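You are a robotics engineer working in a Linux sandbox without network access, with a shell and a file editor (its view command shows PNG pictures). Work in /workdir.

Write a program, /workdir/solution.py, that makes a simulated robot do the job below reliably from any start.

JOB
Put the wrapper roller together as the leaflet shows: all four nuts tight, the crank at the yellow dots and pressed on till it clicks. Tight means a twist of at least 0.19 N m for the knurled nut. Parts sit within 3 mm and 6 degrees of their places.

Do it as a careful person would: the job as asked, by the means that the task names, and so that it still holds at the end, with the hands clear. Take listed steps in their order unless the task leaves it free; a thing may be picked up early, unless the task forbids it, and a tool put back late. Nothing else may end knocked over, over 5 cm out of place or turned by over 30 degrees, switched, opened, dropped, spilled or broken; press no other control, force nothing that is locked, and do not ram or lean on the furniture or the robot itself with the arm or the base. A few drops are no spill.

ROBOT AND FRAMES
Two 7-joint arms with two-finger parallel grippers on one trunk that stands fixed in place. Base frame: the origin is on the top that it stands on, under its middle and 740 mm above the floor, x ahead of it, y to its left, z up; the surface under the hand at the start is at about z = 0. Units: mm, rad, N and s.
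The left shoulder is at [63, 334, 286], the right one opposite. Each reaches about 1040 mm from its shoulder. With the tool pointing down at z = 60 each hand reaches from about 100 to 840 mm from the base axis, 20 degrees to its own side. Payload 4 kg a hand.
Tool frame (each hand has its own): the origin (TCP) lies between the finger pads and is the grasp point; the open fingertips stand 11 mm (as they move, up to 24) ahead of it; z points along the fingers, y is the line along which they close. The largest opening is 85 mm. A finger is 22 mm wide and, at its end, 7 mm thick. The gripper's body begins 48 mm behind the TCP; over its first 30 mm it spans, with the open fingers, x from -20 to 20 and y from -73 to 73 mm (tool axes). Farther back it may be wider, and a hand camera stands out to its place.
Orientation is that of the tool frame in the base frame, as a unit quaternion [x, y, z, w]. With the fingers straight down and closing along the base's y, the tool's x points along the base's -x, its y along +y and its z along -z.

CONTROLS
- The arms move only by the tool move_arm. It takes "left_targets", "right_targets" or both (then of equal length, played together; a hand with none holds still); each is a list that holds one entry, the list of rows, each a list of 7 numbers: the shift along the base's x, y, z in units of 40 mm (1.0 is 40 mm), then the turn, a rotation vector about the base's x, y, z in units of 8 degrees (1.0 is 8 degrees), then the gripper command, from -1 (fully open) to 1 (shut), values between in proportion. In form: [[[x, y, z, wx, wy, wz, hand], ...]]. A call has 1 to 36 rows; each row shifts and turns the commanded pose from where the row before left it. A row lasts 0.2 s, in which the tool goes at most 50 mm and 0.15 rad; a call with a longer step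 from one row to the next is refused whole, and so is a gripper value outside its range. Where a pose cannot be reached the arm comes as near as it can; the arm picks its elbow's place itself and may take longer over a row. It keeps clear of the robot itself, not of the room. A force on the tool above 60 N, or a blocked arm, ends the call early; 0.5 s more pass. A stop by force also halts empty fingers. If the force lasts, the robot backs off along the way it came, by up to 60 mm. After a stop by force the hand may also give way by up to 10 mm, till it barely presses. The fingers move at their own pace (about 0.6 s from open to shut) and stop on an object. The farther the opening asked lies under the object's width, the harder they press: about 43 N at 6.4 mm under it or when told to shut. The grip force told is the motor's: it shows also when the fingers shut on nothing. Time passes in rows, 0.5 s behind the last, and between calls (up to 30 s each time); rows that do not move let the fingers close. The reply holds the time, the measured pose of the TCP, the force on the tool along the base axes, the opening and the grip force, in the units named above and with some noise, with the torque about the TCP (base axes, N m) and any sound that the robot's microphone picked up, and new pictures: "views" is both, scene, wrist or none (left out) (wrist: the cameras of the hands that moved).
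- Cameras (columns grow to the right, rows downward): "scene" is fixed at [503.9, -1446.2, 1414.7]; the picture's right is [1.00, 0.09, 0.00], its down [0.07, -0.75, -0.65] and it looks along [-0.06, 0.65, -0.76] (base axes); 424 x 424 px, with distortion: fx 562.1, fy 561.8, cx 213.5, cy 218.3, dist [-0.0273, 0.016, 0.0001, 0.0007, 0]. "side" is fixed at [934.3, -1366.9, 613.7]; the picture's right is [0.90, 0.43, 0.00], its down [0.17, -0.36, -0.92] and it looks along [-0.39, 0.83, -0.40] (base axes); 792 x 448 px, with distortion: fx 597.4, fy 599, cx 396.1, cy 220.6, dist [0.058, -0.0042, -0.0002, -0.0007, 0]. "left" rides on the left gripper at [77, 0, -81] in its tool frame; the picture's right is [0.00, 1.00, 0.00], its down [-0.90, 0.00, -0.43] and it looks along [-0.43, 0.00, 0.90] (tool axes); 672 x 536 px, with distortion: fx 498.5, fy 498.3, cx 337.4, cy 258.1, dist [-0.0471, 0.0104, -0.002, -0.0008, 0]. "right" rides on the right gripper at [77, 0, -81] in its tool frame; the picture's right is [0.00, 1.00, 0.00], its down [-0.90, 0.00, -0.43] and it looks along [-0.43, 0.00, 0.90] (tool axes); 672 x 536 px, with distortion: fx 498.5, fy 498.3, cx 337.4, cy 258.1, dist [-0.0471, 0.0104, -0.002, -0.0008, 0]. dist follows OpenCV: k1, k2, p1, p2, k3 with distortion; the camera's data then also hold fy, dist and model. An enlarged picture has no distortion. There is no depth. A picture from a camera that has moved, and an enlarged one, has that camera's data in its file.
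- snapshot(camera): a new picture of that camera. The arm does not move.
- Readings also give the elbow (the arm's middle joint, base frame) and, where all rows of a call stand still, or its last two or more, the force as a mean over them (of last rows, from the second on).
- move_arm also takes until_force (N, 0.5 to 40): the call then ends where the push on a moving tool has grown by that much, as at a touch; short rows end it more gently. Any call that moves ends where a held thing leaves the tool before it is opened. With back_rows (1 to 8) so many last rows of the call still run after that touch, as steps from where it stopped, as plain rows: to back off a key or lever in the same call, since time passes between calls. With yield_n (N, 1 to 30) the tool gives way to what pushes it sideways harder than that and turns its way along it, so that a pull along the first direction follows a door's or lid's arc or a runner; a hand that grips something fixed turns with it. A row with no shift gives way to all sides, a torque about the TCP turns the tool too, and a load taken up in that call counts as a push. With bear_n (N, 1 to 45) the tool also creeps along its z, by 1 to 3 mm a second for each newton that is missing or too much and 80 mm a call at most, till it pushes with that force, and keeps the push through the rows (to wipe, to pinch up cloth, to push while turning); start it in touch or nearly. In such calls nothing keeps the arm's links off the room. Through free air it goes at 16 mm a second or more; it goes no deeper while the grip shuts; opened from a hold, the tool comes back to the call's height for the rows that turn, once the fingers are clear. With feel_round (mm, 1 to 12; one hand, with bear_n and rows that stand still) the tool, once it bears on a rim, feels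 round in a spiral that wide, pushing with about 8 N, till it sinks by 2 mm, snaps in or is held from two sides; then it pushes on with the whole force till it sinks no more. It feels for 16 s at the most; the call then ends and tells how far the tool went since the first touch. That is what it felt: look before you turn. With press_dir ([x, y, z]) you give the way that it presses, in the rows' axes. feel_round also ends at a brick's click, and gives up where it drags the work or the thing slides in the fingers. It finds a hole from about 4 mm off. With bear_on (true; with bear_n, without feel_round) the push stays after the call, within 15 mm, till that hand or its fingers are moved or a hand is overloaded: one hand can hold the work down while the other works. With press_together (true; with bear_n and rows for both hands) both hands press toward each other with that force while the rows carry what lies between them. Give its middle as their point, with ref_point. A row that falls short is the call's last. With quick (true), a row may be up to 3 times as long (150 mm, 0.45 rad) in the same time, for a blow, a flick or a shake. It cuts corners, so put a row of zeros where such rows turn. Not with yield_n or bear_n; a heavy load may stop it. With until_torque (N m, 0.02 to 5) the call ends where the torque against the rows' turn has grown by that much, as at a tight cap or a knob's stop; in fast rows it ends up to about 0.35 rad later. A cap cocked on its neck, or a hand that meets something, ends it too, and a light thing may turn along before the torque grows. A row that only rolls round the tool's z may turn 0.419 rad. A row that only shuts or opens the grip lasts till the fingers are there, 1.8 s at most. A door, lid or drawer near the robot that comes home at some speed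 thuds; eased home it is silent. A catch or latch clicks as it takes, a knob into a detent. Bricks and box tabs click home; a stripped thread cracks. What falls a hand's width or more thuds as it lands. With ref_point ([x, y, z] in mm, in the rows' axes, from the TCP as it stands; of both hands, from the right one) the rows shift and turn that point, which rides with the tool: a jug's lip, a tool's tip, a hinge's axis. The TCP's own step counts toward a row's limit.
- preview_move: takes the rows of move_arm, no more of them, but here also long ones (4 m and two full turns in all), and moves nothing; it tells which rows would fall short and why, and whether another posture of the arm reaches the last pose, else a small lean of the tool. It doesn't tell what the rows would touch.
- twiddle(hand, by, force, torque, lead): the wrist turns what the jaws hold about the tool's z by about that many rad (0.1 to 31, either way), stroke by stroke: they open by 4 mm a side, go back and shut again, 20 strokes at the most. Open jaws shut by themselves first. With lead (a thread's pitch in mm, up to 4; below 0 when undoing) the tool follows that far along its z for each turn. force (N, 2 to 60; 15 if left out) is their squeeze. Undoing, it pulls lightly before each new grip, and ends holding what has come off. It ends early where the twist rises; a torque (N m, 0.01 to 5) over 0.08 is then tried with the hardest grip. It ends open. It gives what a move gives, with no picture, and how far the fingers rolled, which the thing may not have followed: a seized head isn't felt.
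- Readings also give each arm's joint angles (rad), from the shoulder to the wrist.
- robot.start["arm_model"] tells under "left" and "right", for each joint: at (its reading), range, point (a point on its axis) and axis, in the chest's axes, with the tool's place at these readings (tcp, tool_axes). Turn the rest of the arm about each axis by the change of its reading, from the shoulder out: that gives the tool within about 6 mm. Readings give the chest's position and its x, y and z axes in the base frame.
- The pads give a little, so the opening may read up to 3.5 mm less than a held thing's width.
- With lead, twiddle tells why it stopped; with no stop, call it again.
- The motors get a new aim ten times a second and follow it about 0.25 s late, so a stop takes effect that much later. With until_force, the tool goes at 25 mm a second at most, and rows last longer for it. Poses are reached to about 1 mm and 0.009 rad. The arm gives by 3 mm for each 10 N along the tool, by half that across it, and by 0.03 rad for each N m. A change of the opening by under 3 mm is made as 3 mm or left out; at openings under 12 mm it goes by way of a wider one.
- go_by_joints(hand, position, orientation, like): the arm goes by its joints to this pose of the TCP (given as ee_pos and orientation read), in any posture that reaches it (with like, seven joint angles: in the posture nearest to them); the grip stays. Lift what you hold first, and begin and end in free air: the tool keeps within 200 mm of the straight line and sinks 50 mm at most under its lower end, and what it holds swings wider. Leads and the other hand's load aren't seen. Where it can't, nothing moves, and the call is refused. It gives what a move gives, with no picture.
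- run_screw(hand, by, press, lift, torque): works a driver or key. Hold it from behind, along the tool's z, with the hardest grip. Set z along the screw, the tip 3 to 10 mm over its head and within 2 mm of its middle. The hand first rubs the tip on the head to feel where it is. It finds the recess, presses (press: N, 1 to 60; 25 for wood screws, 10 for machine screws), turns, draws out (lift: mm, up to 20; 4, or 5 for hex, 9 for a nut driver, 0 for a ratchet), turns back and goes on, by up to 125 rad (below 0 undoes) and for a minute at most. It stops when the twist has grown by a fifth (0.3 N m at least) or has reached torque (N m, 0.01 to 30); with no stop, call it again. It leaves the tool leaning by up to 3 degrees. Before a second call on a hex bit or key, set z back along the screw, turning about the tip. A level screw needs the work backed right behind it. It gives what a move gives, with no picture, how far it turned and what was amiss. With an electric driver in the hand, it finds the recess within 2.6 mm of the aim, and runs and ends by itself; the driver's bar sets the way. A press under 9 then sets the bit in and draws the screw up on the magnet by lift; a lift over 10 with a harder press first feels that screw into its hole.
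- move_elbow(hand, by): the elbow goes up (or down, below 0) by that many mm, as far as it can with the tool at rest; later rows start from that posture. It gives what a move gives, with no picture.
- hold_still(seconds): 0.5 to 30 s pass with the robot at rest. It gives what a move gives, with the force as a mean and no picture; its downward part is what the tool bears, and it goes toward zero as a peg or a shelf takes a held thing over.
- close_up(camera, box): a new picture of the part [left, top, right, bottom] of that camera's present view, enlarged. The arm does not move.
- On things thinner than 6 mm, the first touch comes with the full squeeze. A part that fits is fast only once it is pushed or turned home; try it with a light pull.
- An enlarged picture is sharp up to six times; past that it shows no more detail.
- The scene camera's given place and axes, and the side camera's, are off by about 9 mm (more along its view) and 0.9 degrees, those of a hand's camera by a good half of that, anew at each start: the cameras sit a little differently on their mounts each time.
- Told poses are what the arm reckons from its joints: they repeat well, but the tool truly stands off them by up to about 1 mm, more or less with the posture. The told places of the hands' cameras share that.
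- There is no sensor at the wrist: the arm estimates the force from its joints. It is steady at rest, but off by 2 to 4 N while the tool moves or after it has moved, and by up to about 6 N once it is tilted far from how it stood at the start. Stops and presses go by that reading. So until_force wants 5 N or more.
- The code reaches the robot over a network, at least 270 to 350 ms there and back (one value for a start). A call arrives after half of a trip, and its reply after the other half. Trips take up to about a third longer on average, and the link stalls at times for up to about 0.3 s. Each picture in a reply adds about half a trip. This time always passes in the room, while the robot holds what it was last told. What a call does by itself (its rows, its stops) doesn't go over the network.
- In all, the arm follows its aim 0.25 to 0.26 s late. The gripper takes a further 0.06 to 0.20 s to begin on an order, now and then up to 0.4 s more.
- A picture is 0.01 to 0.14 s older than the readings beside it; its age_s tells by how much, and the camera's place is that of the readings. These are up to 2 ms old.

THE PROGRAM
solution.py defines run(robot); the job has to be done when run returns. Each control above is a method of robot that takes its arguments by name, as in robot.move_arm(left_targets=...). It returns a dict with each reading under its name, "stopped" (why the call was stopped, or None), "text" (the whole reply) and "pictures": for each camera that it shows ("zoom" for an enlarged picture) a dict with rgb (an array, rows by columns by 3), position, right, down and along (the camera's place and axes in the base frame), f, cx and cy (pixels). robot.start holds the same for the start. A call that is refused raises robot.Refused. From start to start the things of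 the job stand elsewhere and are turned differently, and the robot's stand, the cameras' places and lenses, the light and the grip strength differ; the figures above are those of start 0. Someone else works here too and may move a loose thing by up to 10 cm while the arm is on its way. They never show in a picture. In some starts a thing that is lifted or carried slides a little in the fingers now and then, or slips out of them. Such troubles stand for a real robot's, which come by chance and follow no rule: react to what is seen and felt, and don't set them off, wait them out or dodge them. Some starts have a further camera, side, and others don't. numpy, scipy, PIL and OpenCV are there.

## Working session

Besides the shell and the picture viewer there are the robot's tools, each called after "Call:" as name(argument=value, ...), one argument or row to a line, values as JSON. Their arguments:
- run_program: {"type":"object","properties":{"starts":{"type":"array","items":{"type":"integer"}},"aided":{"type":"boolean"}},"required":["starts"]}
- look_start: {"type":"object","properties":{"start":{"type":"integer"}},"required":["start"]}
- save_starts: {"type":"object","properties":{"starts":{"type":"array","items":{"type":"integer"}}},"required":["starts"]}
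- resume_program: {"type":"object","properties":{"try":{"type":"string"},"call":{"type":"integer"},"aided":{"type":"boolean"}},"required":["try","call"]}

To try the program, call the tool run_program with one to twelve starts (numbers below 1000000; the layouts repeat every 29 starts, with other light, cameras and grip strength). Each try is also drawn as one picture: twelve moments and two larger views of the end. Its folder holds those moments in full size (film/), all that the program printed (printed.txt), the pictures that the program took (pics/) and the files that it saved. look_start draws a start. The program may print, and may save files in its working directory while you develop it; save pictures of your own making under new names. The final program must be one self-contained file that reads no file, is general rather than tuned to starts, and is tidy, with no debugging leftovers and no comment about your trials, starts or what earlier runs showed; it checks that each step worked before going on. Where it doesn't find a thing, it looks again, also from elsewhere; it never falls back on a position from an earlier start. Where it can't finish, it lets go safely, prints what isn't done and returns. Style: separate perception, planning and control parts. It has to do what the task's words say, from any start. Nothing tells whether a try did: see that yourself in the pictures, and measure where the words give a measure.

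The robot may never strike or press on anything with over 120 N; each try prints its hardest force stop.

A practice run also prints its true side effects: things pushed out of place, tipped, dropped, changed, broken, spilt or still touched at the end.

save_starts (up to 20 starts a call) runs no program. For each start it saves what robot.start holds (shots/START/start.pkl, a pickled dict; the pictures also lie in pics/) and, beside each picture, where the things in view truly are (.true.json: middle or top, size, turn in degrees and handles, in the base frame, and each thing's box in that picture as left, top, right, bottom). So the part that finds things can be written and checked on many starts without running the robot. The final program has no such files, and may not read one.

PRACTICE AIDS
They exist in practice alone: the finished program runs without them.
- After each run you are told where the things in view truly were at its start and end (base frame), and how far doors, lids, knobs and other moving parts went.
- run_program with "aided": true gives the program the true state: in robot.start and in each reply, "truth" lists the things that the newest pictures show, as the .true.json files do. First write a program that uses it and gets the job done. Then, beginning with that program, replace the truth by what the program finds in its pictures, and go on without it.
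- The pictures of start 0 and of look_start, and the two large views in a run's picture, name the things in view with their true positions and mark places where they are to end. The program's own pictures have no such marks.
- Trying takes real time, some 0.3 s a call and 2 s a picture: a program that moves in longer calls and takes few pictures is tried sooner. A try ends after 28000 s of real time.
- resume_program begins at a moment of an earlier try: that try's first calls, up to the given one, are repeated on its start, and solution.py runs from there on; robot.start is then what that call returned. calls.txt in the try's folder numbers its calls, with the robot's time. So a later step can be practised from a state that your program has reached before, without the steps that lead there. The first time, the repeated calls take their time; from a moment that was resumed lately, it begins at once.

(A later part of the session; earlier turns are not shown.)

```bash
cd /workdir && cat build.py && cat src/a_geometry.py src/b_models.py
```

```text
import glob,sys,re,ast
src=''.join(open(f).read() for f in sorted(glob.glob('/workdir/src/*.py')))
open('/workdir/lib.py','w').write(src)
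def stripped(src):
    def is_log(n): return isinstance(n,ast.Expr) and isinstance(n.value,ast.Call) and getattr(n.value.func,'id','')=='log'
    drop=set()
    for n in ast.walk(ast.parse(src)):
        if is_log(n) or isinstance(n,ast.If) and not n.orelse and all(map(is_log,n.body)): drop|=set(range(n.lineno,n.end_lineno+1))
        if isinstance(n,ast.FunctionDef) and n.name=='log': drop|=set(range(n.lineno,n.end_lineno+3))
    out=''.join(l for i,l in enumerate(src.splitlines(True),1) if i not in drop); ast.parse(out); assert 'log(' not in out
    return out
if len(sys.argv)>1:
    open('/workdir/solution.py','w').write(stripped(src) if sys.argv[1]=='final' else src+'\n\n'+open(sys.argv[1]).read())
open('/workdir/final_preview.py','w').write(stripped(src))
import contextlib
import functools
import itertools
from dataclasses import dataclass, field, replace

import cv2
import numpy as np
from scipy.ndimage import maximum_filter1d
from scipy.optimize import least_squares
from scipy.spatial import ConvexHull
from scipy.spatial.transform import Rotation

# ======================================================================================
# GEOMETRY: poses are 4 x 4 matrices, lengths are mm, angles are rad
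# ======================================================================================

X, Y, Z = np.eye(3)
DEG = np.pi / 180


def log(*words):
    pass


def pose(position=(0, 0, 0), turn=(0, 0, 0)):
    """The pose with this origin and this rotation (a rotation vector or a matrix)."""
    turn = np.asarray(turn, float)
    result = np.eye(4)
    result[:3, :3] = turn if turn.ndim == 2 else cv2.Rodrigues(turn)[0]
    result[:3, 3] = position
    return result


def spin(axis, angle):
    return pose(turn=np.asarray(axis, float) * angle)


def inverse(a):
    return pose(-a[:3, :3].T @ a[:3, 3], a[:3, :3].T)


def place(a, points):
    return np.asarray(points, float) @ a[:3, :3].T + a[:3, 3]


def rotation_between(a, b):
    """The rotation vector, in the base's axes, that turns pose a into pose b."""
    return Rotation.from_matrix(b[:3, :3] @ a[:3, :3].T).as_rotvec()


def pose_error(a, b):
    """The shift and the turn that take pose a to pose b."""
    return np.r_[b[:3, 3] - a[:3, 3], rotation_between(a, b)]


def heading(a):
    return np.arctan2(a[1, 0], a[0, 0])


def wrap(angle):
    return (angle + np.pi) % (2 * np.pi) - np.pi


def norm(v):
    return np.linalg.norm(v, axis=-1)


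def unit(v):
    v = np.asarray(v, float)
    return v / np.maximum(norm(v), 1e-12)[..., None]


def nudged(a, step, about):
    """Pose a, turned by step[3:] about a point and shifted by step[:3]."""
    return pose(about + step[:3], step[3:]) @ pose(-about) @ a


def across(axis):
    """Two unit vectors at right angles to an axis and to each other."""
    first = unit(np.cross(axis, Z if abs(axis[2]) < 0.9 else Y))
    return first, np.cross(axis, first)


def circle(centre, axis, radius, count):
    """Points on a circle, and its direction at each."""
    first, second = across(axis)
    angle = np.arange(count)[:, None] * 2 * np.pi / count
    return (centre + radius * (np.cos(angle) * first + np.sin(angle) * second),
            np.cos(angle) * second - np.sin(angle) * first)


def box(xs, ys, zs):
    return np.array(list(itertools.product(xs, ys, zs)), float)


def prism(xs, profile):
    """A convex (y, z) profile drawn out along x."""
    return np.array([(x, y, z) for x in xs for y, z in profile], float)


def mirrored(corners, axis):
    return [corners, corners * (1 - 2 * axis)]


class Shape:
    """A rigid thing made of convex blocks and cylinders, with the edges that a camera may see.

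    A cylinder is (one end, the other end, radius); a ring is a drawn circle (centre, axis, radius),
    a seam a drawn line (one end, the other end).
    """

    def __init__(self, blocks=(), cylinders=(), rings=(), seams=(), pitch=1.5):
        self.cylinders = [(np.array(a, float), np.array(b, float), r) for a, b, r in cylinders]
        self.pitch = pitch
        self.pieces = list(blocks) + [
            np.vstack([circle(end, unit(b - a), r, 16)[0] for end in (a, b)]) for a, b, r in self.cylinders]
        faces = [np.unique(ConvexHull(piece).equations.round(6), axis=0) for piece in self.pieces]
        self.planes = np.tile([0, 0, 0, -1.0], (len(faces), max(map(len, faces)), 1))
        for planes, face in zip(self.planes, faces):
            planes[:len(face)] = face
        self.corners = np.vstack(self.pieces)
        self.centre = (self.corners.min(0) + self.corners.max(0)) / 2
        self.radius = norm(self.corners - self.centre).max()
        self.middles = np.array([piece.mean(0) for piece in self.pieces])
        self.radii = np.array([norm(piece - piece.mean(0)).max() for piece in self.pieces])
        lines = [line for piece, face in zip(blocks, faces) for line in self._creases(piece, face)]
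        lines += [circle(np.array(c, float), axis, r, max(12, int(2 * np.pi * r / pitch))) for c, axis, r in rings]
        lines += [self._samples(*np.array(seam, float)) for seam in seams]
        self.points = np.vstack([p for p, _ in lines] + [np.zeros((0, 3))])
        self.directions = np.vstack([d for _, d in lines] + [np.zeros((0, 3))])

    def _samples(self, a, b):
        count = max(1, int(norm(b - a) / self.pitch))
        share = (np.arange(count)[:, None] + 0.5) / count
        return a + share * (b - a), np.tile(unit(b - a), (count, 1))

    def _creases(self, piece, face):
        """Samples of a block's edges, without those that lie flat against another block."""
        touching = np.abs(piece @ face[:, :3].T + face[:, 3]) < 1e-3
        for i, j in itertools.combinations(range(len(piece)), 2):
            if np.sum(touching[i] & touching[j]) >= 2:
                points, directions = self._samples(piece[i], piece[j])
                probes = circle(np.zeros(3), directions[0], 0.1, 25)[0]
                filled = (self.distance((points[:, None] + probes).reshape(-1, 3)) < 0).reshape(-1, 25).sum(1)
                keep = (np.abs(filled - 12.5) > 1.2) & (filled < 23)
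                yield points[keep], directions[keep]

    def skin(self):
        """Points spread over the surface, for tests of clearance."""
        spacing, layers = np.clip(2.5 * self.pitch, 4, 14), []
        for piece in self.pieces:
            for a, b, c in piece[ConvexHull(piece).simplices]:
                count = int(max(norm(b - a), norm(c - a), norm(c - b)) / spacing) + 1
                i, j = np.array([(i, j) for i in range(count + 1) for j in range(count + 1 - i)]).T[..., None] / count
                layers.append(a + i * (b - a) + j * (c - a))
        points = np.vstack([self.corners] + layers)
        return points[np.unique(np.round(points / (0.7 * spacing)), axis=0, return_index=True)[1]]

    def distance(self, points):
        """A lower bound of how far points lie outside; below 0 inside."""
        return (self.planes[..., :3] @ points.T + self.planes[..., 3:]).max(1).min(0)

    def hides(self, eye, points, margin=-0.15):
        """Which points the shape, grown by a margin, hides from an eye."""
        normals = self.planes[..., :3]
        height = normals @ eye + self.planes[..., 3] - margin * norm(normals)
        rate = normals @ (points - eye).T
        rate[np.abs(rate) < 1e-9] = 1e-9
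        crossing = -height[..., None] / rate
        enter = np.where(rate < 0, crossing, 0).max(1)
        leave = np.where(rate > 0, crossing, 1).min(1)
        return (enter < np.minimum(leave, 1)).any(0)

    def edges(self, eye):
        """The edge samples that an eye sees, with the flanks of the cylinders: (points, directions)."""
        lines = [(self.points, self.directions)]
        for a, b, radius in self.cylinders:
            axis = unit(b - a)
            toward = eye - a - axis * ((eye - a) @ axis)
            cosine = radius / max(norm(toward), 1.01 * radius)
            for side in (-1, 1):
                out = radius * (cosine * unit(toward) + side * np.sqrt(1 - cosine ** 2) * np.cross(axis, unit(toward)))
                lines.append(self._samples(a + out, b + out))
        points, directions = np.vstack([p for p, _ in lines]), np.vstack([d for _, d in lines])
        seen = ~self.hides(eye, points)
        return points[seen], directions[seen]


# ======================================================================================
# MODELS: the parts, the plate and the robot
# A part's x runs along the rollers and its z up when it is in its place. The plate's
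# x points to the yellow dots, and its origin lies on the table under its middle.
# ======================================================================================

PLATE_TOP = 14.0
FRAME_X, ROD_Y, ROD_TOP = 85.0, 30.0, 130.0
PEG_X, PEG_Y, PEG_TOP = 40.0, 55.0, 26.0
DOTS = np.array([(FRAME_X, -62, PLATE_TOP), (FRAME_X, 62, PLATE_TOP)])
FRAME_HEIGHT, SLOT_FLOOR = 88.5, 22.0
BLOCK_HEIGHT, BLOCK_AXIS = 33.0, 25.6
BAR_HEIGHT, NUT_HEIGHT = 12.0, 14.0
THREAD_LENGTH, THREAD_PITCH = 6.0, 1.0
RAMP_LOW, RAMP_HIGH = 35.0, 58.0
SHAFT_END, HUB_DEPTH, CRANK_THROW = 120.0, 14.0, 44.0
CRADLE_AXIS, CRADLE_PITCH = 29.0, 70.0


def plate_shape():
    rods = [(x, y) for x in (-FRAME_X, FRAME_X) for y in (-ROD_Y, ROD_Y)]
    pegs = [(x, y) for x in (-PEG_X, PEG_X) for y in (-PEG_Y, PEG_Y)]
    return Shape([box((-102.6, 102.6), (-79.6, 79.6), (2, PLATE_TOP))],
                 [((*p, PLATE_TOP), (*p, ROD_TOP - 1), 2.9) for p in rods]
                 + [((*p, PLATE_TOP), (*p, PEG_TOP - 1), 4.1) for p in pegs],
                 [(dot, Z, 8.0) for dot in DOTS] + [((*p, PEG_TOP), Z, 3.0) for p in pegs]
                 + [((*p, ROD_TOP), Z, 1.95) for p in rods], pitch=2.5)


def frame_shape():
    post = prism((-9, 9), [(12.5, 0), (41, 0), (41, FRAME_HEIGHT), (14.5, FRAME_HEIGHT), (12.5, FRAME_HEIGHT - 3)])
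    return Shape(mirrored(post, Y) + [box((-9, 9), (-12.5, 12.5), (0, SLOT_FLOOR))],
                 rings=[((0, y, FRAME_HEIGHT), Z, 4.0) for y in (-ROD_Y, ROD_Y)])


def block_shape():
    cheek = prism((-13, 13), [(5.4, 0), (12, 0), (12, BLOCK_HEIGHT), (7.4, BLOCK_HEIGHT), (5.4, BLOCK_HEIGHT - 3)])
    flanges = [f for pair in mirrored(box((9.75, 13), (12, 16.5), (0, BLOCK_HEIGHT)), Y) for f in mirrored(pair, X)]
    floor = BLOCK_AXIS - 5
    return Shape(mirrored(cheek, Y) + flanges + [box((-13, 13), (-5.4, 5.4), (0, floor))],
                 seams=[((-9.75, y, floor), (9.75, y, floor)) for y in (-12, 12)], pitch=1.2)


def bar_shape():
    return Shape([box((-9, 9), (-41, 41), (0, BAR_HEIGHT))],
                 rings=[((0, y, z), Z, 4.0) for y in (-ROD_Y, ROD_Y) for z in (0, BAR_HEIGHT)])


def nut_shape():
    """A knurled disc on a collar."""
    return Shape(cylinders=[((0, 0, 4), (0, 0, NUT_HEIGHT - 0.3), 12.5), ((0, 0, 0), (0, 0, 4), 7)],
                 rings=[((0, 0, z), Z, r) for z, r in ((NUT_HEIGHT, 12.5), (NUT_HEIGHT, 4.15), (4, 12.8), (0, 7), (0, 4.15))],
                 pitch=0.8)


def ramp_shape():
    return Shape([prism((-66, 66), [(-20, 0), (20, 0), (20, RAMP_HIGH), (-20, RAMP_LOW)])], pitch=2)


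def roller_shape(end):
    """A roller about its axis; its gear is at -x."""
    return Shape(cylinders=[(-69 * X, 69 * X, 16), (-100 * X, (end - 1) * X, 5), (-109 * X, -100 * X, 16.5)],
                 rings=[(x * X, X, r) for x, r in ((-69.3, 16), (69.3, 16), (end, 4), (-100, 16.5), (-109, 16.5))])


def crank_shape():
    """The crank as it hangs, about the mouth of its hub."""
    low = -CRANK_THROW * Z
    return Shape([box((17, 22), (-9, 9), (-CRANK_THROW, 0))],
                 [(0 * X, 22 * X, 10), (low + 17 * X, low + 22 * X, 10), (low + 24 * X, low + 60.5 * X, 10)],
                 [(0 * X, X, 10), (0 * X, X, 5.5), (22 * X, X, 10), (low + 17 * X, X, 10), (low + 24 * X, X, 10),
                  (low + 60.5 * X, X, 10), (low + 62.5 * X, X, 8)], pitch=1.2)


def cradle_shape():
    """The rollers' cradle, about the table point midway between them."""
    half = CRADLE_PITCH / 2
    walls = [box((79.5, 91), (-half - 24.5, half + 24.5), (8, CRADLE_AXIS - 5))]
    walls += [box((79.5, 91), ys, (CRADLE_AXIS - 5, 32))
              for ys in ((-half - 24.5, -half - 6.2), (6.2 - half, half - 6.2), (half + 6.2, half + 24.5))]
    return Shape([box((-100, 100), (-half - 24.5, half + 24.5), (0, 8))] + [w for p in walls for w in mirrored(p, X)],
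                 pitch=2.5)


PLATE, CRADLE = plate_shape(), cradle_shape()
SLAB = Shape(PLATE.pieces[:1], pitch=10)
GEAR = Shape(cylinders=[(-109 * X, -100 * X, 16.5)])
LEAFLET = Shape([prism((-210, 210), [(0, 0), (165, 286), (165, 0)])], pitch=4)
WALL = Shape([box((-900, 900), (165, 300), (0, 900))], pitch=100)
CRADLE_Y, LEAFLET_Y = 165.0, 255.0


@dataclass
class Pinch:
    """Where a part may be gripped: the jaws close along an axis and reach down past a point by some depth."""
    point: tuple
    axis: np.ndarray
    width: float
    depth: float
    cost: float = 0.0


@dataclass
class Part:
    """A kind of part.

    It is sought by patches of its paint, of about this size and up to spread mm from its mark (or else its
    middle), and is taken as found with these shares of its edges and of its paint. It can be fitted after
    each of its turns. Its tiers are the directions that may be upward as it lies: first as it is laid out,
    then by how often it has to be gripped anew to get there. A round part has a spindle.
    """
    shape: Shape
    paint: str
    patch: float
    spread: float
    proof: tuple
    turns: list
    tiers: list
    pinches: list
    spindle: np.ndarray = None
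    mark: np.ndarray = None

    def __post_init__(self):
        self.mark = self.shape.centre if self.mark is None else self.mark
        self.rests = [up for tier in self.tiers for up in tier]
        self.tolerance = min(0.12 * self.shape.radius, 6)
        self.hull = ConvexHull(self.shape.corners - self.shape.skin.mean(0)).equations

    def topples_to(self, top):
        """The direction that comes to the top when the part is let go on the table with another one there."""
        return -self.hull[np.argmax(self.hull[:, :3] @ top / self.hull[:, 3]), :3]

    def tier(self, up):
        """The tier of the rest that comes nearest to having a direction upward."""
        return int(np.argmax([max(np.dot(tier, up)) for tier in self.tiers]))


def roller_part(end, paint):
    return Part(roller_shape(end), paint, 12, 16, (0.5, 0), NO_TURN, [[Z]],
                [Pinch((x, 0, 0), Y, 32, 9, abs(x) / 50) for x in (0, -20, 20)] + [Pinch((0, 0, 0), Y, 32, 0, 4)], X, -104.5 * X)


NO_TURN, HALF_TURN = [np.eye(4)], [np.eye(4), spin(Z, np.pi)]
ALL_SIDES = [[Z], [X, Y, -Y, -X], [-Z]]
RIM = [spin(Z, angle * DEG)[:3, 0] for angle in range(0, 360, 30)]
RAMP_SLOPE = unit([0, RAMP_LOW - RAMP_HIGH, 40])
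PARTS = {
    "frame": Part(frame_shape(), "red", 36, 30, (0.65, 0.3), HALF_TURN, ALL_SIDES,
                  [Pinch((0, y, z), axis, width, 15, cost) for y in (-26.75, 26.75) for z, axis, width, cost in
                   ((72, X, 18, 0), (72, Y, 28.5, 0.6), (16, X, 18, 1), (50, Y, 28.5, 1.2))]
                  + [Pinch((0, 0, SLOT_FLOOR / 2), Z, SLOT_FLOOR, 7, 1.2)]),
    "block": Part(block_shape(), "brass", 16, 14, (0.55, 0.15), HALF_TURN, ALL_SIDES,
                  [Pinch((0, 0, BLOCK_HEIGHT / 2), axis, width, 1.5, cost)
                   for axis, width, cost in ((X, 26, 0), (Y, 33, 1), (Z, BLOCK_HEIGHT, 1.5))]),
    "bar": Part(bar_shape(), "black", 18, 35, (0.66, 0.15),
                HALF_TURN + [pose(BAR_HEIGHT * Z, np.pi * Y) @ turn for turn in HALF_TURN], [[Z, -Z], [X, -X]],
                [Pinch((0, y, 6), X, 18, 4) for y in (-30, 0, 30)]
                + [Pinch((0, y, 6), Z, BAR_HEIGHT, -2.5, abs(y) / 50) for y in (-25, 0, 25)]),
    "nut": Part(nut_shape(), "hole", 4.5, 7, (0.64, 0.02), [spin(Z, a * DEG) for a in range(0, 360, 30)],
                [[Z], RIM, [-Z]],
                [Pinch((0, 0, 9), spin(Z, a * DEG)[:3, 0], 25, 7) for a in range(0, 180, 15)] + [Pinch((0, 0, 9), Y, 25, 2, 0.5)],
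                Z, 9 * Z),
    "ramp": Part(ramp_shape(), "wood", 44, 50, (0.72, 0.6), NO_TURN, [[Z], [X, -X], [Y, -Y, -RAMP_SLOPE]],
                 [Pinch((x, 0, RAMP_LOW), Y, 40, 7, abs(x) / 50) for x in (0, -20, 20)]
                 + [Pinch((x, y, z), axis, width, 0, 1.5 + abs(x) / 100) for x in (0, -25, 25, -45, 45) for y, z, axis, width in
                    ((0, 18, Y, 40), (16, 27.5, Z, 55), (0, RAMP_HIGH / 2, Z, RAMP_HIGH))]),
    "drive roller": roller_part(SHAFT_END, "brass"),
    "pressure roller": roller_part(100, "blue"),
    "crank": Part(crank_shape(), "black", 18, 16, (0.58, 0.25), [spin(X, -np.pi / 2), spin(X, np.pi / 2)], [[Y, -Y]],
                  [Pinch((35, 0, -CRANK_THROW), Z, 20, 8), Pinch((50, 0, -CRANK_THROW), Y, 20, 8),
                   Pinch((50, 0, -CRANK_THROW), Z, 20, 8, 1.5)],
                  mark=np.array([42, 0, -CRANK_THROW])),
}


@dataclass(eq=False)
class Step:
    """One part going to its seat on the plate.

    It comes from one way, and meets its guides (earlier steps, or else the plate) at entry mm from
    where it is let go; that is its seat, shifted by the release.
    """
    name: str
    kind: str
    seat: np.ndarray
    entry: float
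    guides: tuple = ()
    way: tuple = (0, 0, 1)
    release: np.ndarray = field(default_factory=pose)


def leaflet_steps():
    """The steps in the leaflet's order."""
    ends = {"plain": -FRAME_X, "dotted": FRAME_X}
    frame_top = PLATE_TOP + FRAME_HEIGHT
    bar_top = frame_top + BAR_HEIGHT
    steps = [Step(f"{end} frame", "frame", pose((x, 0, PLATE_TOP)), ROD_TOP - PLATE_TOP) for end, x in ends.items()]
    for level, roller, z in (("lower", "drive roller", PLATE_TOP + SLOT_FLOOR),
                             ("upper", "pressure roller", PLATE_TOP + SLOT_FLOOR + BLOCK_HEIGHT)):
        blocks = [Step(f"{level} {end} block", "block", pose((x, 0, z)), frame_top - z, (f"{end} frame",))
                  for end, x in ends.items()]
        steps += blocks + [Step(roller, roller, pose((0, 0, z + BLOCK_AXIS)), BLOCK_HEIGHT - BLOCK_AXIS + 16.5,
                                tuple(block.name for block in blocks))]
    steps += [Step(f"{end} bar", "bar", pose((x, 0, frame_top)), ROD_TOP - frame_top) for end, x in ends.items()]
    steps += [Step(f"{end} {side} nut", "nut", pose((x, y, bar_top)), ROD_TOP - bar_top - THREAD_LENGTH,
                   release=pose(THREAD_LENGTH * Z))
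              for end, x in ends.items() for side, y in (("front", -ROD_Y), ("back", ROD_Y))]
    steps += [Step(f"{side} ramp", "ramp", pose((0, y, PLATE_TOP)) @ spin(Z, turn), 7,
                   release=pose((0, 0, 8), 10 * DEG * X))
              for side, y, turn in (("front", -PEG_Y, 0), ("back", PEG_Y, np.pi))]
    hub = pose((SHAFT_END - HUB_DEPTH, 0, PLATE_TOP + SLOT_FLOOR + BLOCK_AXIS))
    return steps + [Step("crank", "crank", hub, HUB_DEPTH + 2, ("drive roller",), (1, 0, 0))]


STEPS = leaflet_steps()

TOOL_DOWN = pose(turn=np.diag([-1.0, 1, -1]))
FULL_OPENING = 85.0
OPEN_PADS = Shape([pad for ys in ((42.5, 43.9), (44.15, 49.5))
                   for pad in mirrored(box((-10.3, 11.7), ys, (-26.9, 10.6)), Y)], pitch=0.7)


def tip_reach(opening):
    """How far the fingertips stand ahead of the TCP."""
    return np.sqrt(57.5 ** 2 - (opening / 2 - 5.7) ** 2) - 33.0


@functools.cache
def finger_shape(opening):
    """The fingers and their linkages in the tool frame, at an opening in whole mm."""
    face, tip = opening / 2, tip_reach(opening)
    knuckle = 62 + 11 * np.sqrt(opening / FULL_OPENING)
    finger = [box((-11, 11), (face, face + 7.5), (tip - 38, tip)),
              box((-11, 11), (face + 7.5, face + 13.5), (tip - 40, tip - 5)),
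              prism((-19.5, 19.5), [(face + 1.5, tip - 41), (face + 13, tip - 39), (20, -80), (7, -78)]),
              prism((-13.5, 13.5), [(face + 13, tip - 38), (face + 28, tip - 44), (face + 32, tip - 51),
                                    (knuckle, -73), (knuckle, -92), (30, -92)])]
    return Shape([piece for part in finger for piece in mirrored(part, Y)], pitch=12)


@functools.cache
def hand_shape(opening):
    """The whole gripper with its camera and the wrist."""
    body = [box((-20, 20), (-22, 22), (-80, -50)), box((-26, 26), (-44, 44), (-120, -75)),
            box((35, 97), (-14, 14), (-125, -76)), box((-60, -35), (-16, 16), (-122, -78)),
            box((25, 74), (-49, 49), (-170, -132))]
    return Shape(finger_shape(opening).pieces + body, [(-92 * Z, -145 * Z, 39), (-145 * Z, -355 * Z, 48)], pitch=12)


def stand_shape(shoulders):
    """The robot's fixed parts: the post in its middle, the arms' columns and the room about their shoulders."""
    return Shape([box((-108, 70), (-30, 30), (80, 122))],
                 [((0, 0, 0), (0, 0, 85), 53), ((-4, 0, 110), (-200, 0, 820), 23)]
                 + [((x, y, 0), (x, y, z), 50) for x, y, z in shoulders]
                 + [((x, y, z - 30), (x, y, z + 200), 75) for x, y, z in shoulders], pitch=12)
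```

```bash
cd /workdir && cat src/e_planning.py
```

```text
# ======================================================================================
# PLANNING: what the arm can reach, and along which way
# ======================================================================================

def tool_pose(position, facing, lean=0.0):
    """The tool with its camera facing a compass direction; a lean above 0 points the fingers that way too."""
    return pose(position) @ spin(Z, facing) @ spin(Y, -lean) @ TOOL_DOWN


class Kinematics:
    """One arm's joints, from the model that the robot tells."""

    def __init__(self, start, side):
        model = start["arm_model"][side]
        chest = pose(start["chest position"], np.array(start["chest axes"], float).T)
        self.at, self.limits = np.array(model["at"]), np.array(model["range"])
        self.points = place(chest, model["point"])
        self.axes = unit(np.array(model["axis"]) @ chest[:3, :3].T)
        self.tool = chest @ pose(model["tcp"], Rotation.from_matrix(np.array(model["tool_axes"]).T).as_matrix())
        self.shoulder = np.r_[self.points[0, :2], self.points[1, 2]]
        self.upper_arm, self.forearm = norm(self.points[3] - self.points[1]), norm(self.points[5] - self.points[3])
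        self.hand_length = norm(self.tool[:3, 3] - self.points[5])
        self.spans = [np.sqrt(self.upper_arm ** 2 + self.forearm ** 2 + 2 * self.upper_arm * self.forearm * np.cos(bend))
                      for bend in self.limits[3, ::-1]]

    def wrist(self, tool):
        return tool[:3, 3] - self.hand_length * tool[:3, 2]

    def slack(self, tool):
        """How far the wrist is from the nearest and the farthest that it can be from the shoulder."""
        span = norm(self.wrist(tool) - self.shoulder)
        return min(span - self.spans[0], self.spans[1] - span)

    def droop(self, tool):
        """The upper arm's angle from the upright with the elbow on top; about 0 the arm loses its way."""
        offset = self.wrist(tool) - self.shoulder
        span = norm(offset)
        cosine = (self.upper_arm ** 2 + span ** 2 - self.forearm ** 2) / (2 * self.upper_arm * span)
        return np.arccos(offset[2] / span) - np.arccos(np.clip(cosine, -1, 1))

    def bends(self, tool):
        """The last three joints' angles with the elbow on top; of the last, only its size."""
        offset, droop = self.wrist(tool) - self.shoulder, self.droop(tool)
        forearm = unit(offset - self.upper_arm * np.r_[np.sin(droop) * unit(offset[:2]), np.cos(droop)])
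        side, hinge = unit(np.cross(Z, offset)), unit(np.cross(forearm, tool[:3, 2]))
        return np.arccos(np.clip([side @ hinge, forearm @ tool[:3, 2], -tool[:3, 1] @ hinge], -1, 1))

    def forward(self, joints):
        """The tool's pose, and each joint's point and axis."""
        carried, points, axes = np.eye(4), [], []
        for point, axis, turn in zip(self.points, self.axes, joints - self.at):
            points.append(place(carried, point))
            axes.append(carried[:3, :3] @ axis)
            turned = spin(axis, turn)
            turned[:3, 3] = point - turned[:3, :3] @ point
            carried = carried @ turned
        return carried @ self.tool, np.array(points), np.array(axes)

    def solve(self, tool, seed, margin=0.04):
        """Joint angles near a seed that reach a pose, or None."""
        joints = np.array(seed, float)
        for _ in range(60):
            now, points, axes = self.forward(joints)
            error = np.r_[tool[:3, 3] - now[:3, 3], 300 * rotation_between(now, tool)]
            if norm(error) < 1:
                return joints
            jacobian = np.c_[np.cross(axes, now[:3, 3] - points), 300 * axes].T
            step = jacobian.T @ np.linalg.solve(jacobian @ jacobian.T + 100 * np.eye(6), error)
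            joints = np.clip(joints + step * min(1, 0.4 / np.abs(step).max()), *(self.limits + (margin, -margin)).T)
        return None

    def posture(self, tool):
        """A posture for a pose with the elbow up and the joints far from their ends, or None."""
        if self.slack(tool) < 0:
            return None
        bearing = np.arctan2(*(self.wrist(tool) - self.shoulder)[1::-1]) * np.sign(self.axes[0, 2])
        found = [self.solve(tool, [bearing, 0.6, 0, 1.5, roll, 1.0, twist])
                 for roll, twist in ((0, 0), (0, -2), (0, 2), (-1.3, 0), (1.3, 0))]
        found = [joints for joints in found if joints is not None]
        return min(found, key=lambda joints: norm(joints[[2, 2, 4, 6]])) if found else None

    def polar(self, tool):
        """A pose as seen from the shoulder: bearing, radius, height, lean (two numbers) and twist."""
        x, y, z = tool[:3, 3] - self.shoulder * (1, 1, 0)
        local = spin(Z, -np.arctan2(y, x)) @ tool @ TOOL_DOWN
        lean = unit(np.cross(Z, local[:3, 2])) * np.arccos(np.clip(local[2, 2], -1, 1))
        twist = heading(pose(turn=-lean) @ local) % (2 * np.pi)
        return np.array([np.arctan2(y, x), np.hypot(x, y), z, lean[0], lean[1], twist])

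    def from_polar(self, values):
        bearing, radius, z, lean_x, lean_y, twist = values
        return (pose(self.shoulder * (1, 1, 0)) @ spin(Z, bearing) @ pose((radius, 0, z), (lean_x, lean_y, 0))
                @ spin(Z, twist) @ TOOL_DOWN)

    def swings(self, start, goal):
        """Ways from pose to pose round the shoulder; the first ones keep the last joint off its end."""
        a, b = self.polar(start), self.polar(goal)
        other = b - np.r_[np.zeros(5), 2 * np.pi * np.sign(b[5] - a[5])]
        for end in (b, other):
            middle = (a + end) / 2
            for via in (middle, np.r_[end[0], a[1], middle[2:]], np.r_[a[0], end[1], middle[2:]],
                        np.r_[np.clip(middle[0], -0.8, 0.8), 330, middle[2:]]):
                path = []
                for first, last in ((a, via), (via, end)):
                    count = int(np.ceil(max(np.abs((last - first) / (0.2, 100, 100, 0.3, 0.3, 0.6)).max(), 1)))
                    path += [self.from_polar(first + (last - first) * k / count) for k in range(1, count + 1)]
                yield path

    def within_reach(self, tool, spare=12.0):
        """A pose, drawn toward the shoulder or pushed off it, and its lean eased, as far as the arm needs."""
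        for _ in range(6):
            offset = self.wrist(tool) - self.shoulder
            span = np.clip(norm(offset), self.spans[0] + spare, self.spans[1] - spare)
            radius = np.sqrt(max(span ** 2 - offset[2] ** 2, 0))
            tool = pose(np.r_[unit(offset[:2]) * radius - offset[:2], 0]) @ tool
            excess = self.bends(tool)[1] - self.limits[5, 1] + 0.07
            if excess < 0:
                break
            tool = nudged(tool, np.r_[0, 0, 0, -(0.6 * excess + 0.01) * unit(np.cross(Z, offset))], tool[:3, 3])
        return tool

    def effort(self, tool):
        """A cost for holding a pose, which grows as a joint nears its end or the arm loses its way; infinite out of reach."""
        slack = self.slack(tool)
        if slack < 6:
            return np.inf
        roll, bend, twist = self.bends(tool)
        if bend > self.limits[5, 1] - 0.1:
            return np.inf
        strains = [1.5 * (twist - 130 * DEG) / (50 * DEG), 0.5 * (1 - slack / 40), 2 * (0.15 - self.droop(tool)),
                   2 * (bend - 1.75), 3 * (0.35 - bend), 0.7 * (roll - 1.2)]
        return sum(max(strain, 0) for strain in strains)


def between(a, b, share):
    return pose(a[:3, 3] + share * (b[:3, 3] - a[:3, 3]), share * rotation_between(a, b)) @ pose(turn=a[:3, :3])


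def subdivided(path, stride=35.0):
    """The poses along a path after its first, at most a stride apart."""
    poses = []
    for a, b in zip(path, path[1:]):
        count = int(np.ceil(max(norm(b[:3, 3] - a[:3, 3]), 150 * norm(rotation_between(a, b)), 1) / stride))
        poses += [between(a, b, k / count) for k in range(1, count + 1)]
    return poses


def backed(tool, distance):
    return tool @ pose(-distance * Z)


def over_nut(nut, tool):
    """The tool upright on a nut, facing as it does."""
    return tool_pose(nut[:3, 3] + (2 + tip_reach(25)) * Z, heading(tool @ spin(Z, -np.pi / 2)) + np.pi / 2)


def hand_at(tool, opening):
    return Body(hand_shape(int(min(round(opening), FULL_OPENING))), tool)


def clearance(mover, bodies):
    return min([mover.gap_to(body) for body in bodies] + [30.0])


@dataclass
class World:
    """What is known to stand where."""
    room: list
    plate: Body = None
    loose: list = field(default_factory=list)
    fitted: dict = field(default_factory=dict)
    mirages: list = field(default_factory=list)

    def loose_but(self, *without):
        return [body for body in self.loose if body not in without]

    def bodies(self, *without):
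        known = self.room + [self.plate] + self.loose + list(self.fitted.values())
        return [body for body in known if body is not None and body not in without]

    def missing(self, *without):
        """The kinds of which fewer are known than the steps need."""
        known = [body.kind for body in self.bodies(*without)]
        return [kind for kind in PARTS if known.count(kind) < sum(step.kind == kind for step in STEPS)]

    def on_bench(self, point):
        x, y, _ = place(inverse(self.plate.pose), point).T
        return (np.abs(x) < 560) & (np.abs(y) < 400)

    def on_plate(self, body):
        return body.corners[:, 2].max() > PLATE_TOP and body.gap_to(self.plate) < 2 or any(
            body.gap_to(other) < 2 for other in self.fitted.values())

    def is_mirage(self, body):
        """Whether a part was twice believed to lie just there, and did not."""
        return sum(norm(body.centre - spot) < 6 for spot in self.mirages) > 1

    def spots(self, pitch):
        """Points on the table about the plate, with nothing known on them."""
        spots = place(self.plate.pose, [(x, y, 0) for x in np.arange(-510, 511, pitch) for y in np.arange(-360, 361, pitch)])
        return spots[np.min([body.distance(spots + 5 * Z) for body in self.bodies()], 0) > 8]


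@dataclass
class Grasp:
    """The tool's pose in a part's frame, the part's width there, the opening to come with and the shifts to leave by."""
    tool: np.ndarray
    width: float
    cost: float = 0.0
    opening: float = None
    way_out: tuple = ()


@dataclass
class Release:
    """A way to let a part go over the table: with one direction on top and from some height, to fall to a rest."""
    top: np.ndarray
    height: float
    rest: np.ndarray
    cost: float


def releases(kind, grasp):
    """For each rest that a grasp can give a part, the release that comes nearest to it.

    A part that lies on one finger has to stand on the table when it is let go; else it may drop a little.
    """
    shape, back, tilts = PARTS[kind].shape, -grasp.tool[:3, 2], np.arange(0, 90, 3)[:, None] * DEG
    shut, opened = (hand_at(grasp.tool, grasp.width + play).corners for play in (0, 10))
    for rest in PARTS[kind].rests:
        tops = unit(np.cos(tilts) * rest + np.sin(tilts) * unit(back - rest * (back @ rest)))
        bottom, propped = (shape.corners @ tops.T).min(0), np.abs(tops @ grasp.tool[:3, 1]) > 0.3
        height = np.maximum(bottom - np.where(propped, (shut @ tops.T).min(0), (opened @ tops.T).min(0) - 1.5), 0)
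        fall = tops @ shape.skin.mean(0) - bottom
        for i in np.flatnonzero((tops @ back > 0.45) & (height < np.where(propped, 0.5, 4)))[:1]:
            past_balance = PARTS[kind].topples_to(tops[min(i + 4 + int(height[i]), len(tops) - 1)]) @ rest > 0.98
            if i == 0 or past_balance and grasp.width < 45 and fall[i] < fall[0] + 22:
                lean = np.arccos(min(tops[i] @ back, 1))
                yield Release(tops[i], height[i], rest, (fall[i] - fall[0]) / 1.5 + height[i] / 4 + 2 * lean ** 2)


class Planner:
    """Chooses viewpoints, grasps, places to put things and the ways between them."""

    LEANS = np.array([0, -10, 10, -20, 20, -32, 32, -45, 45, -52, -58, -65, -71]) * DEG
    PRODS = np.array([(0, 0), (-25, 0), (-25, 90), (-25, -90), (-45, 0), (-50, 90), (-50, -90), (-58, 0), (-68, 0)]) * DEG
    TRAVEL_HEIGHT = ROD_TOP + 18

    def __init__(self, kinematics, world):
        self.kinematics, self.world = kinematics, world
        self.failed = []

    def effort(self, tool):
        """A cost for working at a pose; it grows with each failure there."""
        alike = sum(norm(tool[:3, 3] - other[:3, 3]) < 9 and norm(rotation_between(tool, other)) < 7 * DEG
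                    for other in self.failed)
        return self.kinematics.effort(tool) + 2.0 * alike

    def viewpoints(self, mount, target, distance, facing, best_lean):
        """Tool poses from which the camera sees a point, first those that face and lean most nearly as asked."""
        found = []
        for way, lean, stretch in itertools.product(np.arange(0, 360, 20) * DEG, np.array([-22, -10, 2, 14, 26]) * DEG,
                                                    (1, 0.8)):
            tool = tool_pose((0, 0, 0), way, lean)
            tool[:3, 3] = target - place(tool @ mount, (0, 0, distance * stretch))
            cost = abs(lean - best_lean) + 3 * (1 - stretch) + 0.25 * abs(wrap(way - facing)) + self.kinematics.effort(tool)
            if np.isfinite(cost) and self.kinematics.slack(tool) > 20 and tool[2, 3] > self.TRAVEL_HEIGHT + 15 \
                    and abs(self.kinematics.polar(tool)[0]) < 1.5:
                found.append((cost, len(found), tool))
        for _, _, tool in sorted(found):
            eye, bodies = place(tool, mount[:3, 3]), self.world.bodies()
            near = [body for body in bodies if body.distance(target[None])[0] > 5]
            if not any(body.hides(eye, target[None], 3)[0] for body in near) and self.room_for(tool, 85, bodies) > 25:
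                yield tool

    @staticmethod
    def room_for(tool, opening, bodies, load=None):
        """The least gap between the hand with its load and some bodies; below 0 if the hand meets the table."""
        hand = hand_at(tool, opening)
        if hand.corners[:, 2].min() < 0.8:
            return -1.0
        return min([clearance(hand, bodies)] + ([clearance(load.at(tool @ load.pose), bodies)] if load else []))

    def headroom(self, tool, opening, load):
        """How far a pose lies below the height to travel at: over everything, or with a load just over what is near."""
        hand = hand_at(tool, opening)
        if load is None:
            return max(self.TRAVEL_HEIGHT - hand.corners[:, 2].min(), 0)
        points = np.vstack([place(tool, hand.shape.skin), place(tool @ load.pose, load.shape.skin)])
        floor = np.full(len(points), 10.0)
        for body in self.world.bodies():
            top = body.corners[:, 2].max()
            if top < 2 * ROD_TOP and norm((body.centre - tool[:3, 3])[:2]) < body.shape.radius + 300:
                over = (points[:, :2] @ body.outline[:, :2].T + body.outline[:, 2]).max(1) < 18
                floor[over] = np.maximum(floor[over], top)
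< truncated lines 298-319 >
...          yield path + [goal]

    def aloft(self, tool, opening, load):
        """A pose, raised till the hand and its load can swing over everything."""
        movers = [hand_at(tool, opening)] + ([load.at(tool @ load.pose)] if load else [])
        bottom = min(body.corners[:, 2].min() for body in movers)
        return self.kinematics.within_reach(pose(max(self.TRAVEL_HEIGHT + 70 - bottom, 0) * Z) @ tool)

    def home(self):
        """A pose in which the arm is at ease, pointing down over the table."""
        shoulder, middle = self.kinematics.shoulder, self.world.plate.centre if self.world.plate else 380 * X - 300 * Y
        bearing = np.arctan2(*(middle - shoulder)[1::-1])
        return tool_pose((*(shoulder[:2] + 400 * unit((middle - shoulder)[:2])), 340), bearing + np.pi)

    def hops(self, joints, goal, opening, load):
        """Good postures, over a pose or else at home, into which the arm can swing by its joints."""
        arm, bodies = self.kinematics, self.world.bodies()
        for tool in (self.aloft(goal, opening, load), self.home()):
            posture = arm.posture(tool)
            if posture is not None:
                rooms = [self.room_for(arm.forward(joints + share * (posture - joints))[0], opening, bodies, load)
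                         for share in np.linspace(0, 1, 25)]
                if min(rooms) > min(15, rooms[0] - 3):
                    yield posture

    def carries(self, body, grasp, goal):
        """Whether there is a way for a part from where it lies to a pose."""
        start, load = pose(sum(grasp.way_out[-1:], 0 * Z)) @ body.pose @ grasp.tool, body.at(inverse(grasp.tool))
        planner = Planner(self.kinematics, replace(self.world, loose=self.world.loose_but(body)))
        return next(planner.routes(start, goal @ grasp.tool, grasp.width, load), None) is not None

    def holds(self, body):
        """All grasps from above of a part as it lies, whatever the arm's reach and whatever stands round it."""
        part, skin, floor = PARTS[body.kind], place(body.pose, body.shape.skin), body.corners[:, 2].min() + 2
        for lean, pinch, side in itertools.product(self.LEANS, part.pinches, (-1, 1)):
            axis = body.pose[:3, :3] @ pinch.axis
            slant = np.arcsin(np.clip(axis[2], -1, 1))
            if abs(slant) < (40 if part.spindle is None else 10) * DEG:
                askew = pose(place(body.pose, pinch.point), -slant * unit(np.cross(Z, axis)))
                edge = 9 * np.clip(lean / (40 * DEG), -1, 1)
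                tool = tool_pose(((11 - abs(edge)) * abs(np.sin(lean)) - pinch.depth) * Z,
                                 np.arctan2(axis[1], axis[0]) + side * np.pi / 2, lean)
                tool = askew @ tool @ pose((-edge, 0, -tip_reach(pinch.width)))
                lack = floor - Body(finger_shape(round(pinch.width)), tool).corners[:, 2].min() + 6 * abs(slant)
                tool[:3, 3] += askew[:3, 2] * max(lack, 0) / np.cos(slant)
                x, y, z = place(inverse(tool), skin).T
                y = y[(np.abs(x) < 10) & (z < tip_reach(pinch.width) - 1) & (np.abs(y) < pinch.width / 2 + 4)]
                if len(y) and min(y.max(), -y.min()) > pinch.width / 2 - 3 and np.ptp(y) < pinch.width + 1.5:
                    yield Grasp(inverse(body.pose) @ tool, pinch.width, pinch.cost + 2.5 * abs(lean) + 3 * abs(slant))

    def grasps(self, body):
        """The grasps of a part that the arm can reach, the easiest first."""
        found = [replace(grasp, cost=grasp.cost + self.effort(body.pose @ grasp.tool)) for grasp in self.holds(body)]
        return sorted((grasp for grasp in found if np.isfinite(grasp.cost)), key=lambda grasp: grasp.cost)

    def way_out(self, body, grasp, others):
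        """How to lift a gripped part: straight up off another thing, or along the fingers; None if there is no room."""
        tool, needed = body.pose @ grasp.tool, min(2, clearance(body, others) - 1)
        ways = [(6 * Z, 28 * Z)] if body.corners[:, 2].min() > 5 else []
        for first, last in ways + [(rise * Z, rise * Z - length * tool[:3, 2]) for rise, length in ((6, 22), (2, 60))]:
            shifts = [pose(shift) for shift in (first, (first + last) / 2, last, last + 25 * Z)]
            if all(clearance(body.at(shift @ body.pose), others) > needed
                   and self.room_for(shift @ tool, grasp.width, others) > 0 for shift in shifts):
                return first, last
        return None

    def usable(self, body, grasp, others):
        """The grasp with the opening that leaves most room to go in and out, or None if there is no room."""
        tool = body.pose @ grasp.tool
        for play, needed in ((20, 8), (14, 4), (9, 2)):
            opening = min(grasp.width + play, FULL_OPENING)
            if all(self.room_for(backed(tool, distance), opening, others) >= needed for distance in (0, 30, 65)) \
                    and hand_at(tool, opening).gap_to(body) > 0.5:
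                way_out = self.way_out(body, grasp, others)
                return way_out and Grasp(grasp.tool, grasp.width, grasp.cost + (20 - play) / 20, opening, way_out)
        return None

    def fitting(self, step, grasp, others):
        """With a grasp, the best of a part's poses for letting it go at its seat: (cost, its turn) or None."""
        found = []
        for turn in PARTS[step.kind].turns:
            tool = self.world.plate.pose @ step.seat @ step.release @ turn @ grasp.tool
            way = self.world.plate.pose[:3, :3] @ step.way
            stages = [pose(way * share * (step.entry + 5)) @ tool for share in (0, 0.3, 0.6, 1)]
            lean = np.arccos(np.clip(-tool[2, 2], -1, 1))
            cost = max(map(self.effort, stages))
            if step.kind == "nut":
                cost = max(cost, self.kinematics.effort(over_nut(self.world.plate.pose @ step.seat, tool)))
            if lean < 36 * DEG and np.isfinite(cost):
                found.append((cost, len(found), turn, stages))
        for cost, _, turn, stages in sorted(found):
            room = min(self.room_for(tool, grasp.width + 5, others) for tool in stages)
            if room > 0.5:
                return cost + 0.5 * max(0, 1 - room / 5), turn
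        return None

    def over_seat(self, step, turn):
        """The pose that a part is carried to before it goes down to its seat."""
        plate = self.world.plate.pose
        there = plate @ pose((step.entry + 12) * np.array(step.way)) @ step.seat @ step.release @ turn
        return pose(max(ROD_TOP + 15 - place(there, PARTS[step.kind].shape.corners)[:, 2].min(), 0) * Z) @ there

    def direct(self, body, step, others):
        """The best grasp that takes an upright part straight to its seat: (cost, grasp) or None."""
        best, trials = None, 4
        for grasp in self.grasps(body) if tilt_of(body) < 30 * DEG else []:
            if not trials or best and grasp.cost >= best[0]:
                break
            fit = self.fitting(step, grasp, others)
            grasp = fit and self.usable(body, grasp, others)
            if grasp and (not best or grasp.cost + fit[0] < best[0]):
                if self.carries(body, grasp, self.over_seat(step, fit[1])):
                    best = grasp.cost + fit[0], grasp
                else:
                    trials -= 1
        return best

    def serves(self, step):
        """Whether the arm can do a step at all, given a part that lies well."""
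        part = resting(step.kind, PARTS[step.kind].rests[0], np.zeros(3), 0)
        others = self.world.bodies(*self.world.loose)
        fits = (self.fitting(step, grasp, others) for grasp in self.holds(part))
        return any(fit and fit[0] < 3 for fit in fits)

    def free_spots(self, body, taker, shunned):
        """Roomy spots on the table within easy reach of this arm and of the taker and far from some parts, the best first."""
        world, size = self.world, body.shape.radius
        spots = world.spots(35)
        room = np.min([other.distance(spots + 10 * Z) for other in world.bodies(body)], 0) - size
        elbow_room = np.min([other.distance(spots + height * Z) for other in world.room for height in (100, 250)], 0)
        strain = np.max([np.abs(norm((spots - p.kinematics.shoulder)[:, :2]) - 440) for p in (self, taker)], 0) / 200
        cost = (strain + strain ** 4 + norm(spots - body.centre) / 400 - np.minimum(room, 50) / 25
                - np.minimum(elbow_room, 200) / 100)
        x, y, _ = place(inverse(world.plate.pose), spots).T
        safe = (room > min(8, 30 - 0.6 * size)) & (elbow_room > 90) & (np.abs(x) + size < 385) & (y - size > -250) & (y < 200)
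        for other in shunned:
            safe &= norm((spots - other.centre)[:, :2]) > size + other.shape.radius + 80
        spots = spots[safe][np.argsort(cost[safe])]
        while len(spots):
            yield spots[0]
            spots = spots[norm(spots - spots[0]) > 55]

    def shelf(self, body, grasp, release, taker, handy, shunned=()):
        """Where to let a part go so that it comes to lie handy: (the part at rest, its pose on release) or None."""
        others, trials = self.world.bodies(body), 5
        for spot in itertools.islice(self.free_spots(body, taker, shunned), 10):
            options = [pose(release.height * Z) @ resting(body.kind, release.top, spot, yaw).pose
                       for yaw in np.arange(0, 360, 30) * DEG]
            for there in sorted(options, key=lambda option: self.effort(option @ grasp.tool))[:8:2]:
                tool = there @ grasp.tool
                room = min(self.room_for(pose(6 * Z) @ backed(tool, distance), grasp.width + 10, others)
                           for distance in (0, 25, 50))
                if trials and self.effort(tool) < 0.6 and min(room, clearance(body.at(there), others)) > 8:
                    turn = upward(there[:3, :3] @ release.rest) @ there @ inverse(upward(release.rest))
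                    put = resting(body.kind, release.rest, spot, heading(turn))
                    if handy(put) and self.carries(body, grasp, backed(tool, 35) @ inverse(grasp.tool)):
                        return put, there
                    trials -= 1
        return None

    def regrasps(self, body, others):
        """The grasps of a part with their releases: (its tier afterwards, grasp, release), the most upright first."""
        options = [(PARTS[body.kind].tier(release.rest), grasp.cost + release.cost, grasp, release)
                   for grasp in self.grasps(body) for release in releases(body.kind, grasp)]
        options.sort(key=lambda option: option[:2])
        for tier, alike in itertools.groupby(options, lambda option: option[0]):
            usable = ((tier, self.usable(body, grasp, others), release) for _, _, grasp, release in alike)
            yield from itertools.islice((option for option in usable if option[1]), 5)

    def goes_on(self, body, step, others):
        """Whether the arm can take a part to its seat, or else set it down more upright."""
        tier = PARTS[body.kind].tier(body.pose[2, :3])
        if tier == 0:
            return self.direct(body, step, others) is not None
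        return next(self.regrasps(body, others), [tier])[0] < tier

    def relay(self, body, step, taker, shunned=()):
        """How to set a part down so that a taker gets on with a step (if any): (grasp, how to put it down) or None."""
        others = self.world.bodies(body)
        for _, grasp, release in self.regrasps(body, others):
            put = self.shelf(body, grasp, release, taker, lambda put: not step or taker.goes_on(put, step, others), shunned)
            if put:
                return grasp, put
        return None

    def blockers(self, body):
        """The loose neighbours that keep a part from being gripped, first those that alone do so."""
        def grippable(*without):
            return any(self.usable(body, grasp, self.world.bodies(body, *without)) for grasp in self.grasps(body))

        near = [other for other in self.world.loose_but(body) if other.gap_to(body, 80) < 80]
        if grippable() or not grippable(*near):
            return []
        return sorted(near, key=lambda other: (not grippable(other), other.gap_to(body, 80)))

    def prods(self, body, way, others):
        """Poses in which the shut fingers stand behind a part to push it one way, the most upright first."""
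        skin, (floor, top) = place(body.pose, body.shape.skin), np.percentile(body.corners[:, 2], (0, 100))
        backs = np.arange(body.shape.radius + 40, 0, -1.5)
        for (lean, roll), facing, lift in itertools.product(self.PRODS, np.arange(0, 360, 30) * DEG, (2.5, PLATE_TOP + 3)):
            tool = tool_pose(np.zeros(3), facing + np.arctan2(way[1], way[0]), lean) @ spin(Z, roll)
            fingers = Body(finger_shape(0), tool)
            tip = place(tool, tip_reach(0) * Z)
            tool[:3, 3] = np.r_[body.centre[:2] - tip[:2], floor + lift - fingers.corners[:, 2].min()]
            if floor + lift < top - 6 and np.isfinite(self.effort(tool)):
                points = skin[:: len(skin) // 150 + 1] + backs[:, None, None] * way
                gaps = Body(fingers.shape, tool).distance(points.reshape(-1, 3)).reshape(len(backs), -1).min(1)
                tool = pose(-(backs[np.argmax(gaps < 1)] + 3) * way) @ tool
                if gaps.min() < 1 and self.effort(tool) < 1.9 \
                        and all(self.room_for(backed(tool, distance), 0, others + [body]) > 1.5 for distance in (0, 30, 65)):
                    yield tool

    def shove(self, body):
        """How to push a part that can't be gripped to a roomier place: (the tool's first pose, its shift) or None."""
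        others = self.world.bodies(body)
        needed = min(2, clearance(body, others) - 1)

        def roominess(shift):
            points = [(*(body.centre + shift)[:2], body.corners[:, 2].max() + height) for height in (10, 50, 100)]
            return np.min([other.distance(np.array(points)) for other in others] + [[70] * 3], 0).sum()

        best, most = None, roominess(0) + 6
        for way in circle(np.zeros(3), Z, 1, 16)[0]:
            lengths = list(itertools.takewhile(lambda length: clearance(body.at(pose(length * way) @ body.pose), others) > needed,
                                               range(10, 71, 10)))
            gains = [roominess(length * way) - 0.1 * length for length in lengths]
            for tool in itertools.islice(self.prods(body, way, others), 20) if max(gains, default=0) > most else []:
                for length, gain in zip(lengths, gains):
                    end = pose((length + 3) * way) @ tool
                    if self.effort(end) > 1.9 or min(self.room_for(backed(end, back), 0, others) for back in (0, 30, 65)) < 1.5:
                        break
                    if gain > most:
                        best, most = (tool, (length + 3) * way), gain
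                if most >= max(gains):
                    break
        return best
```

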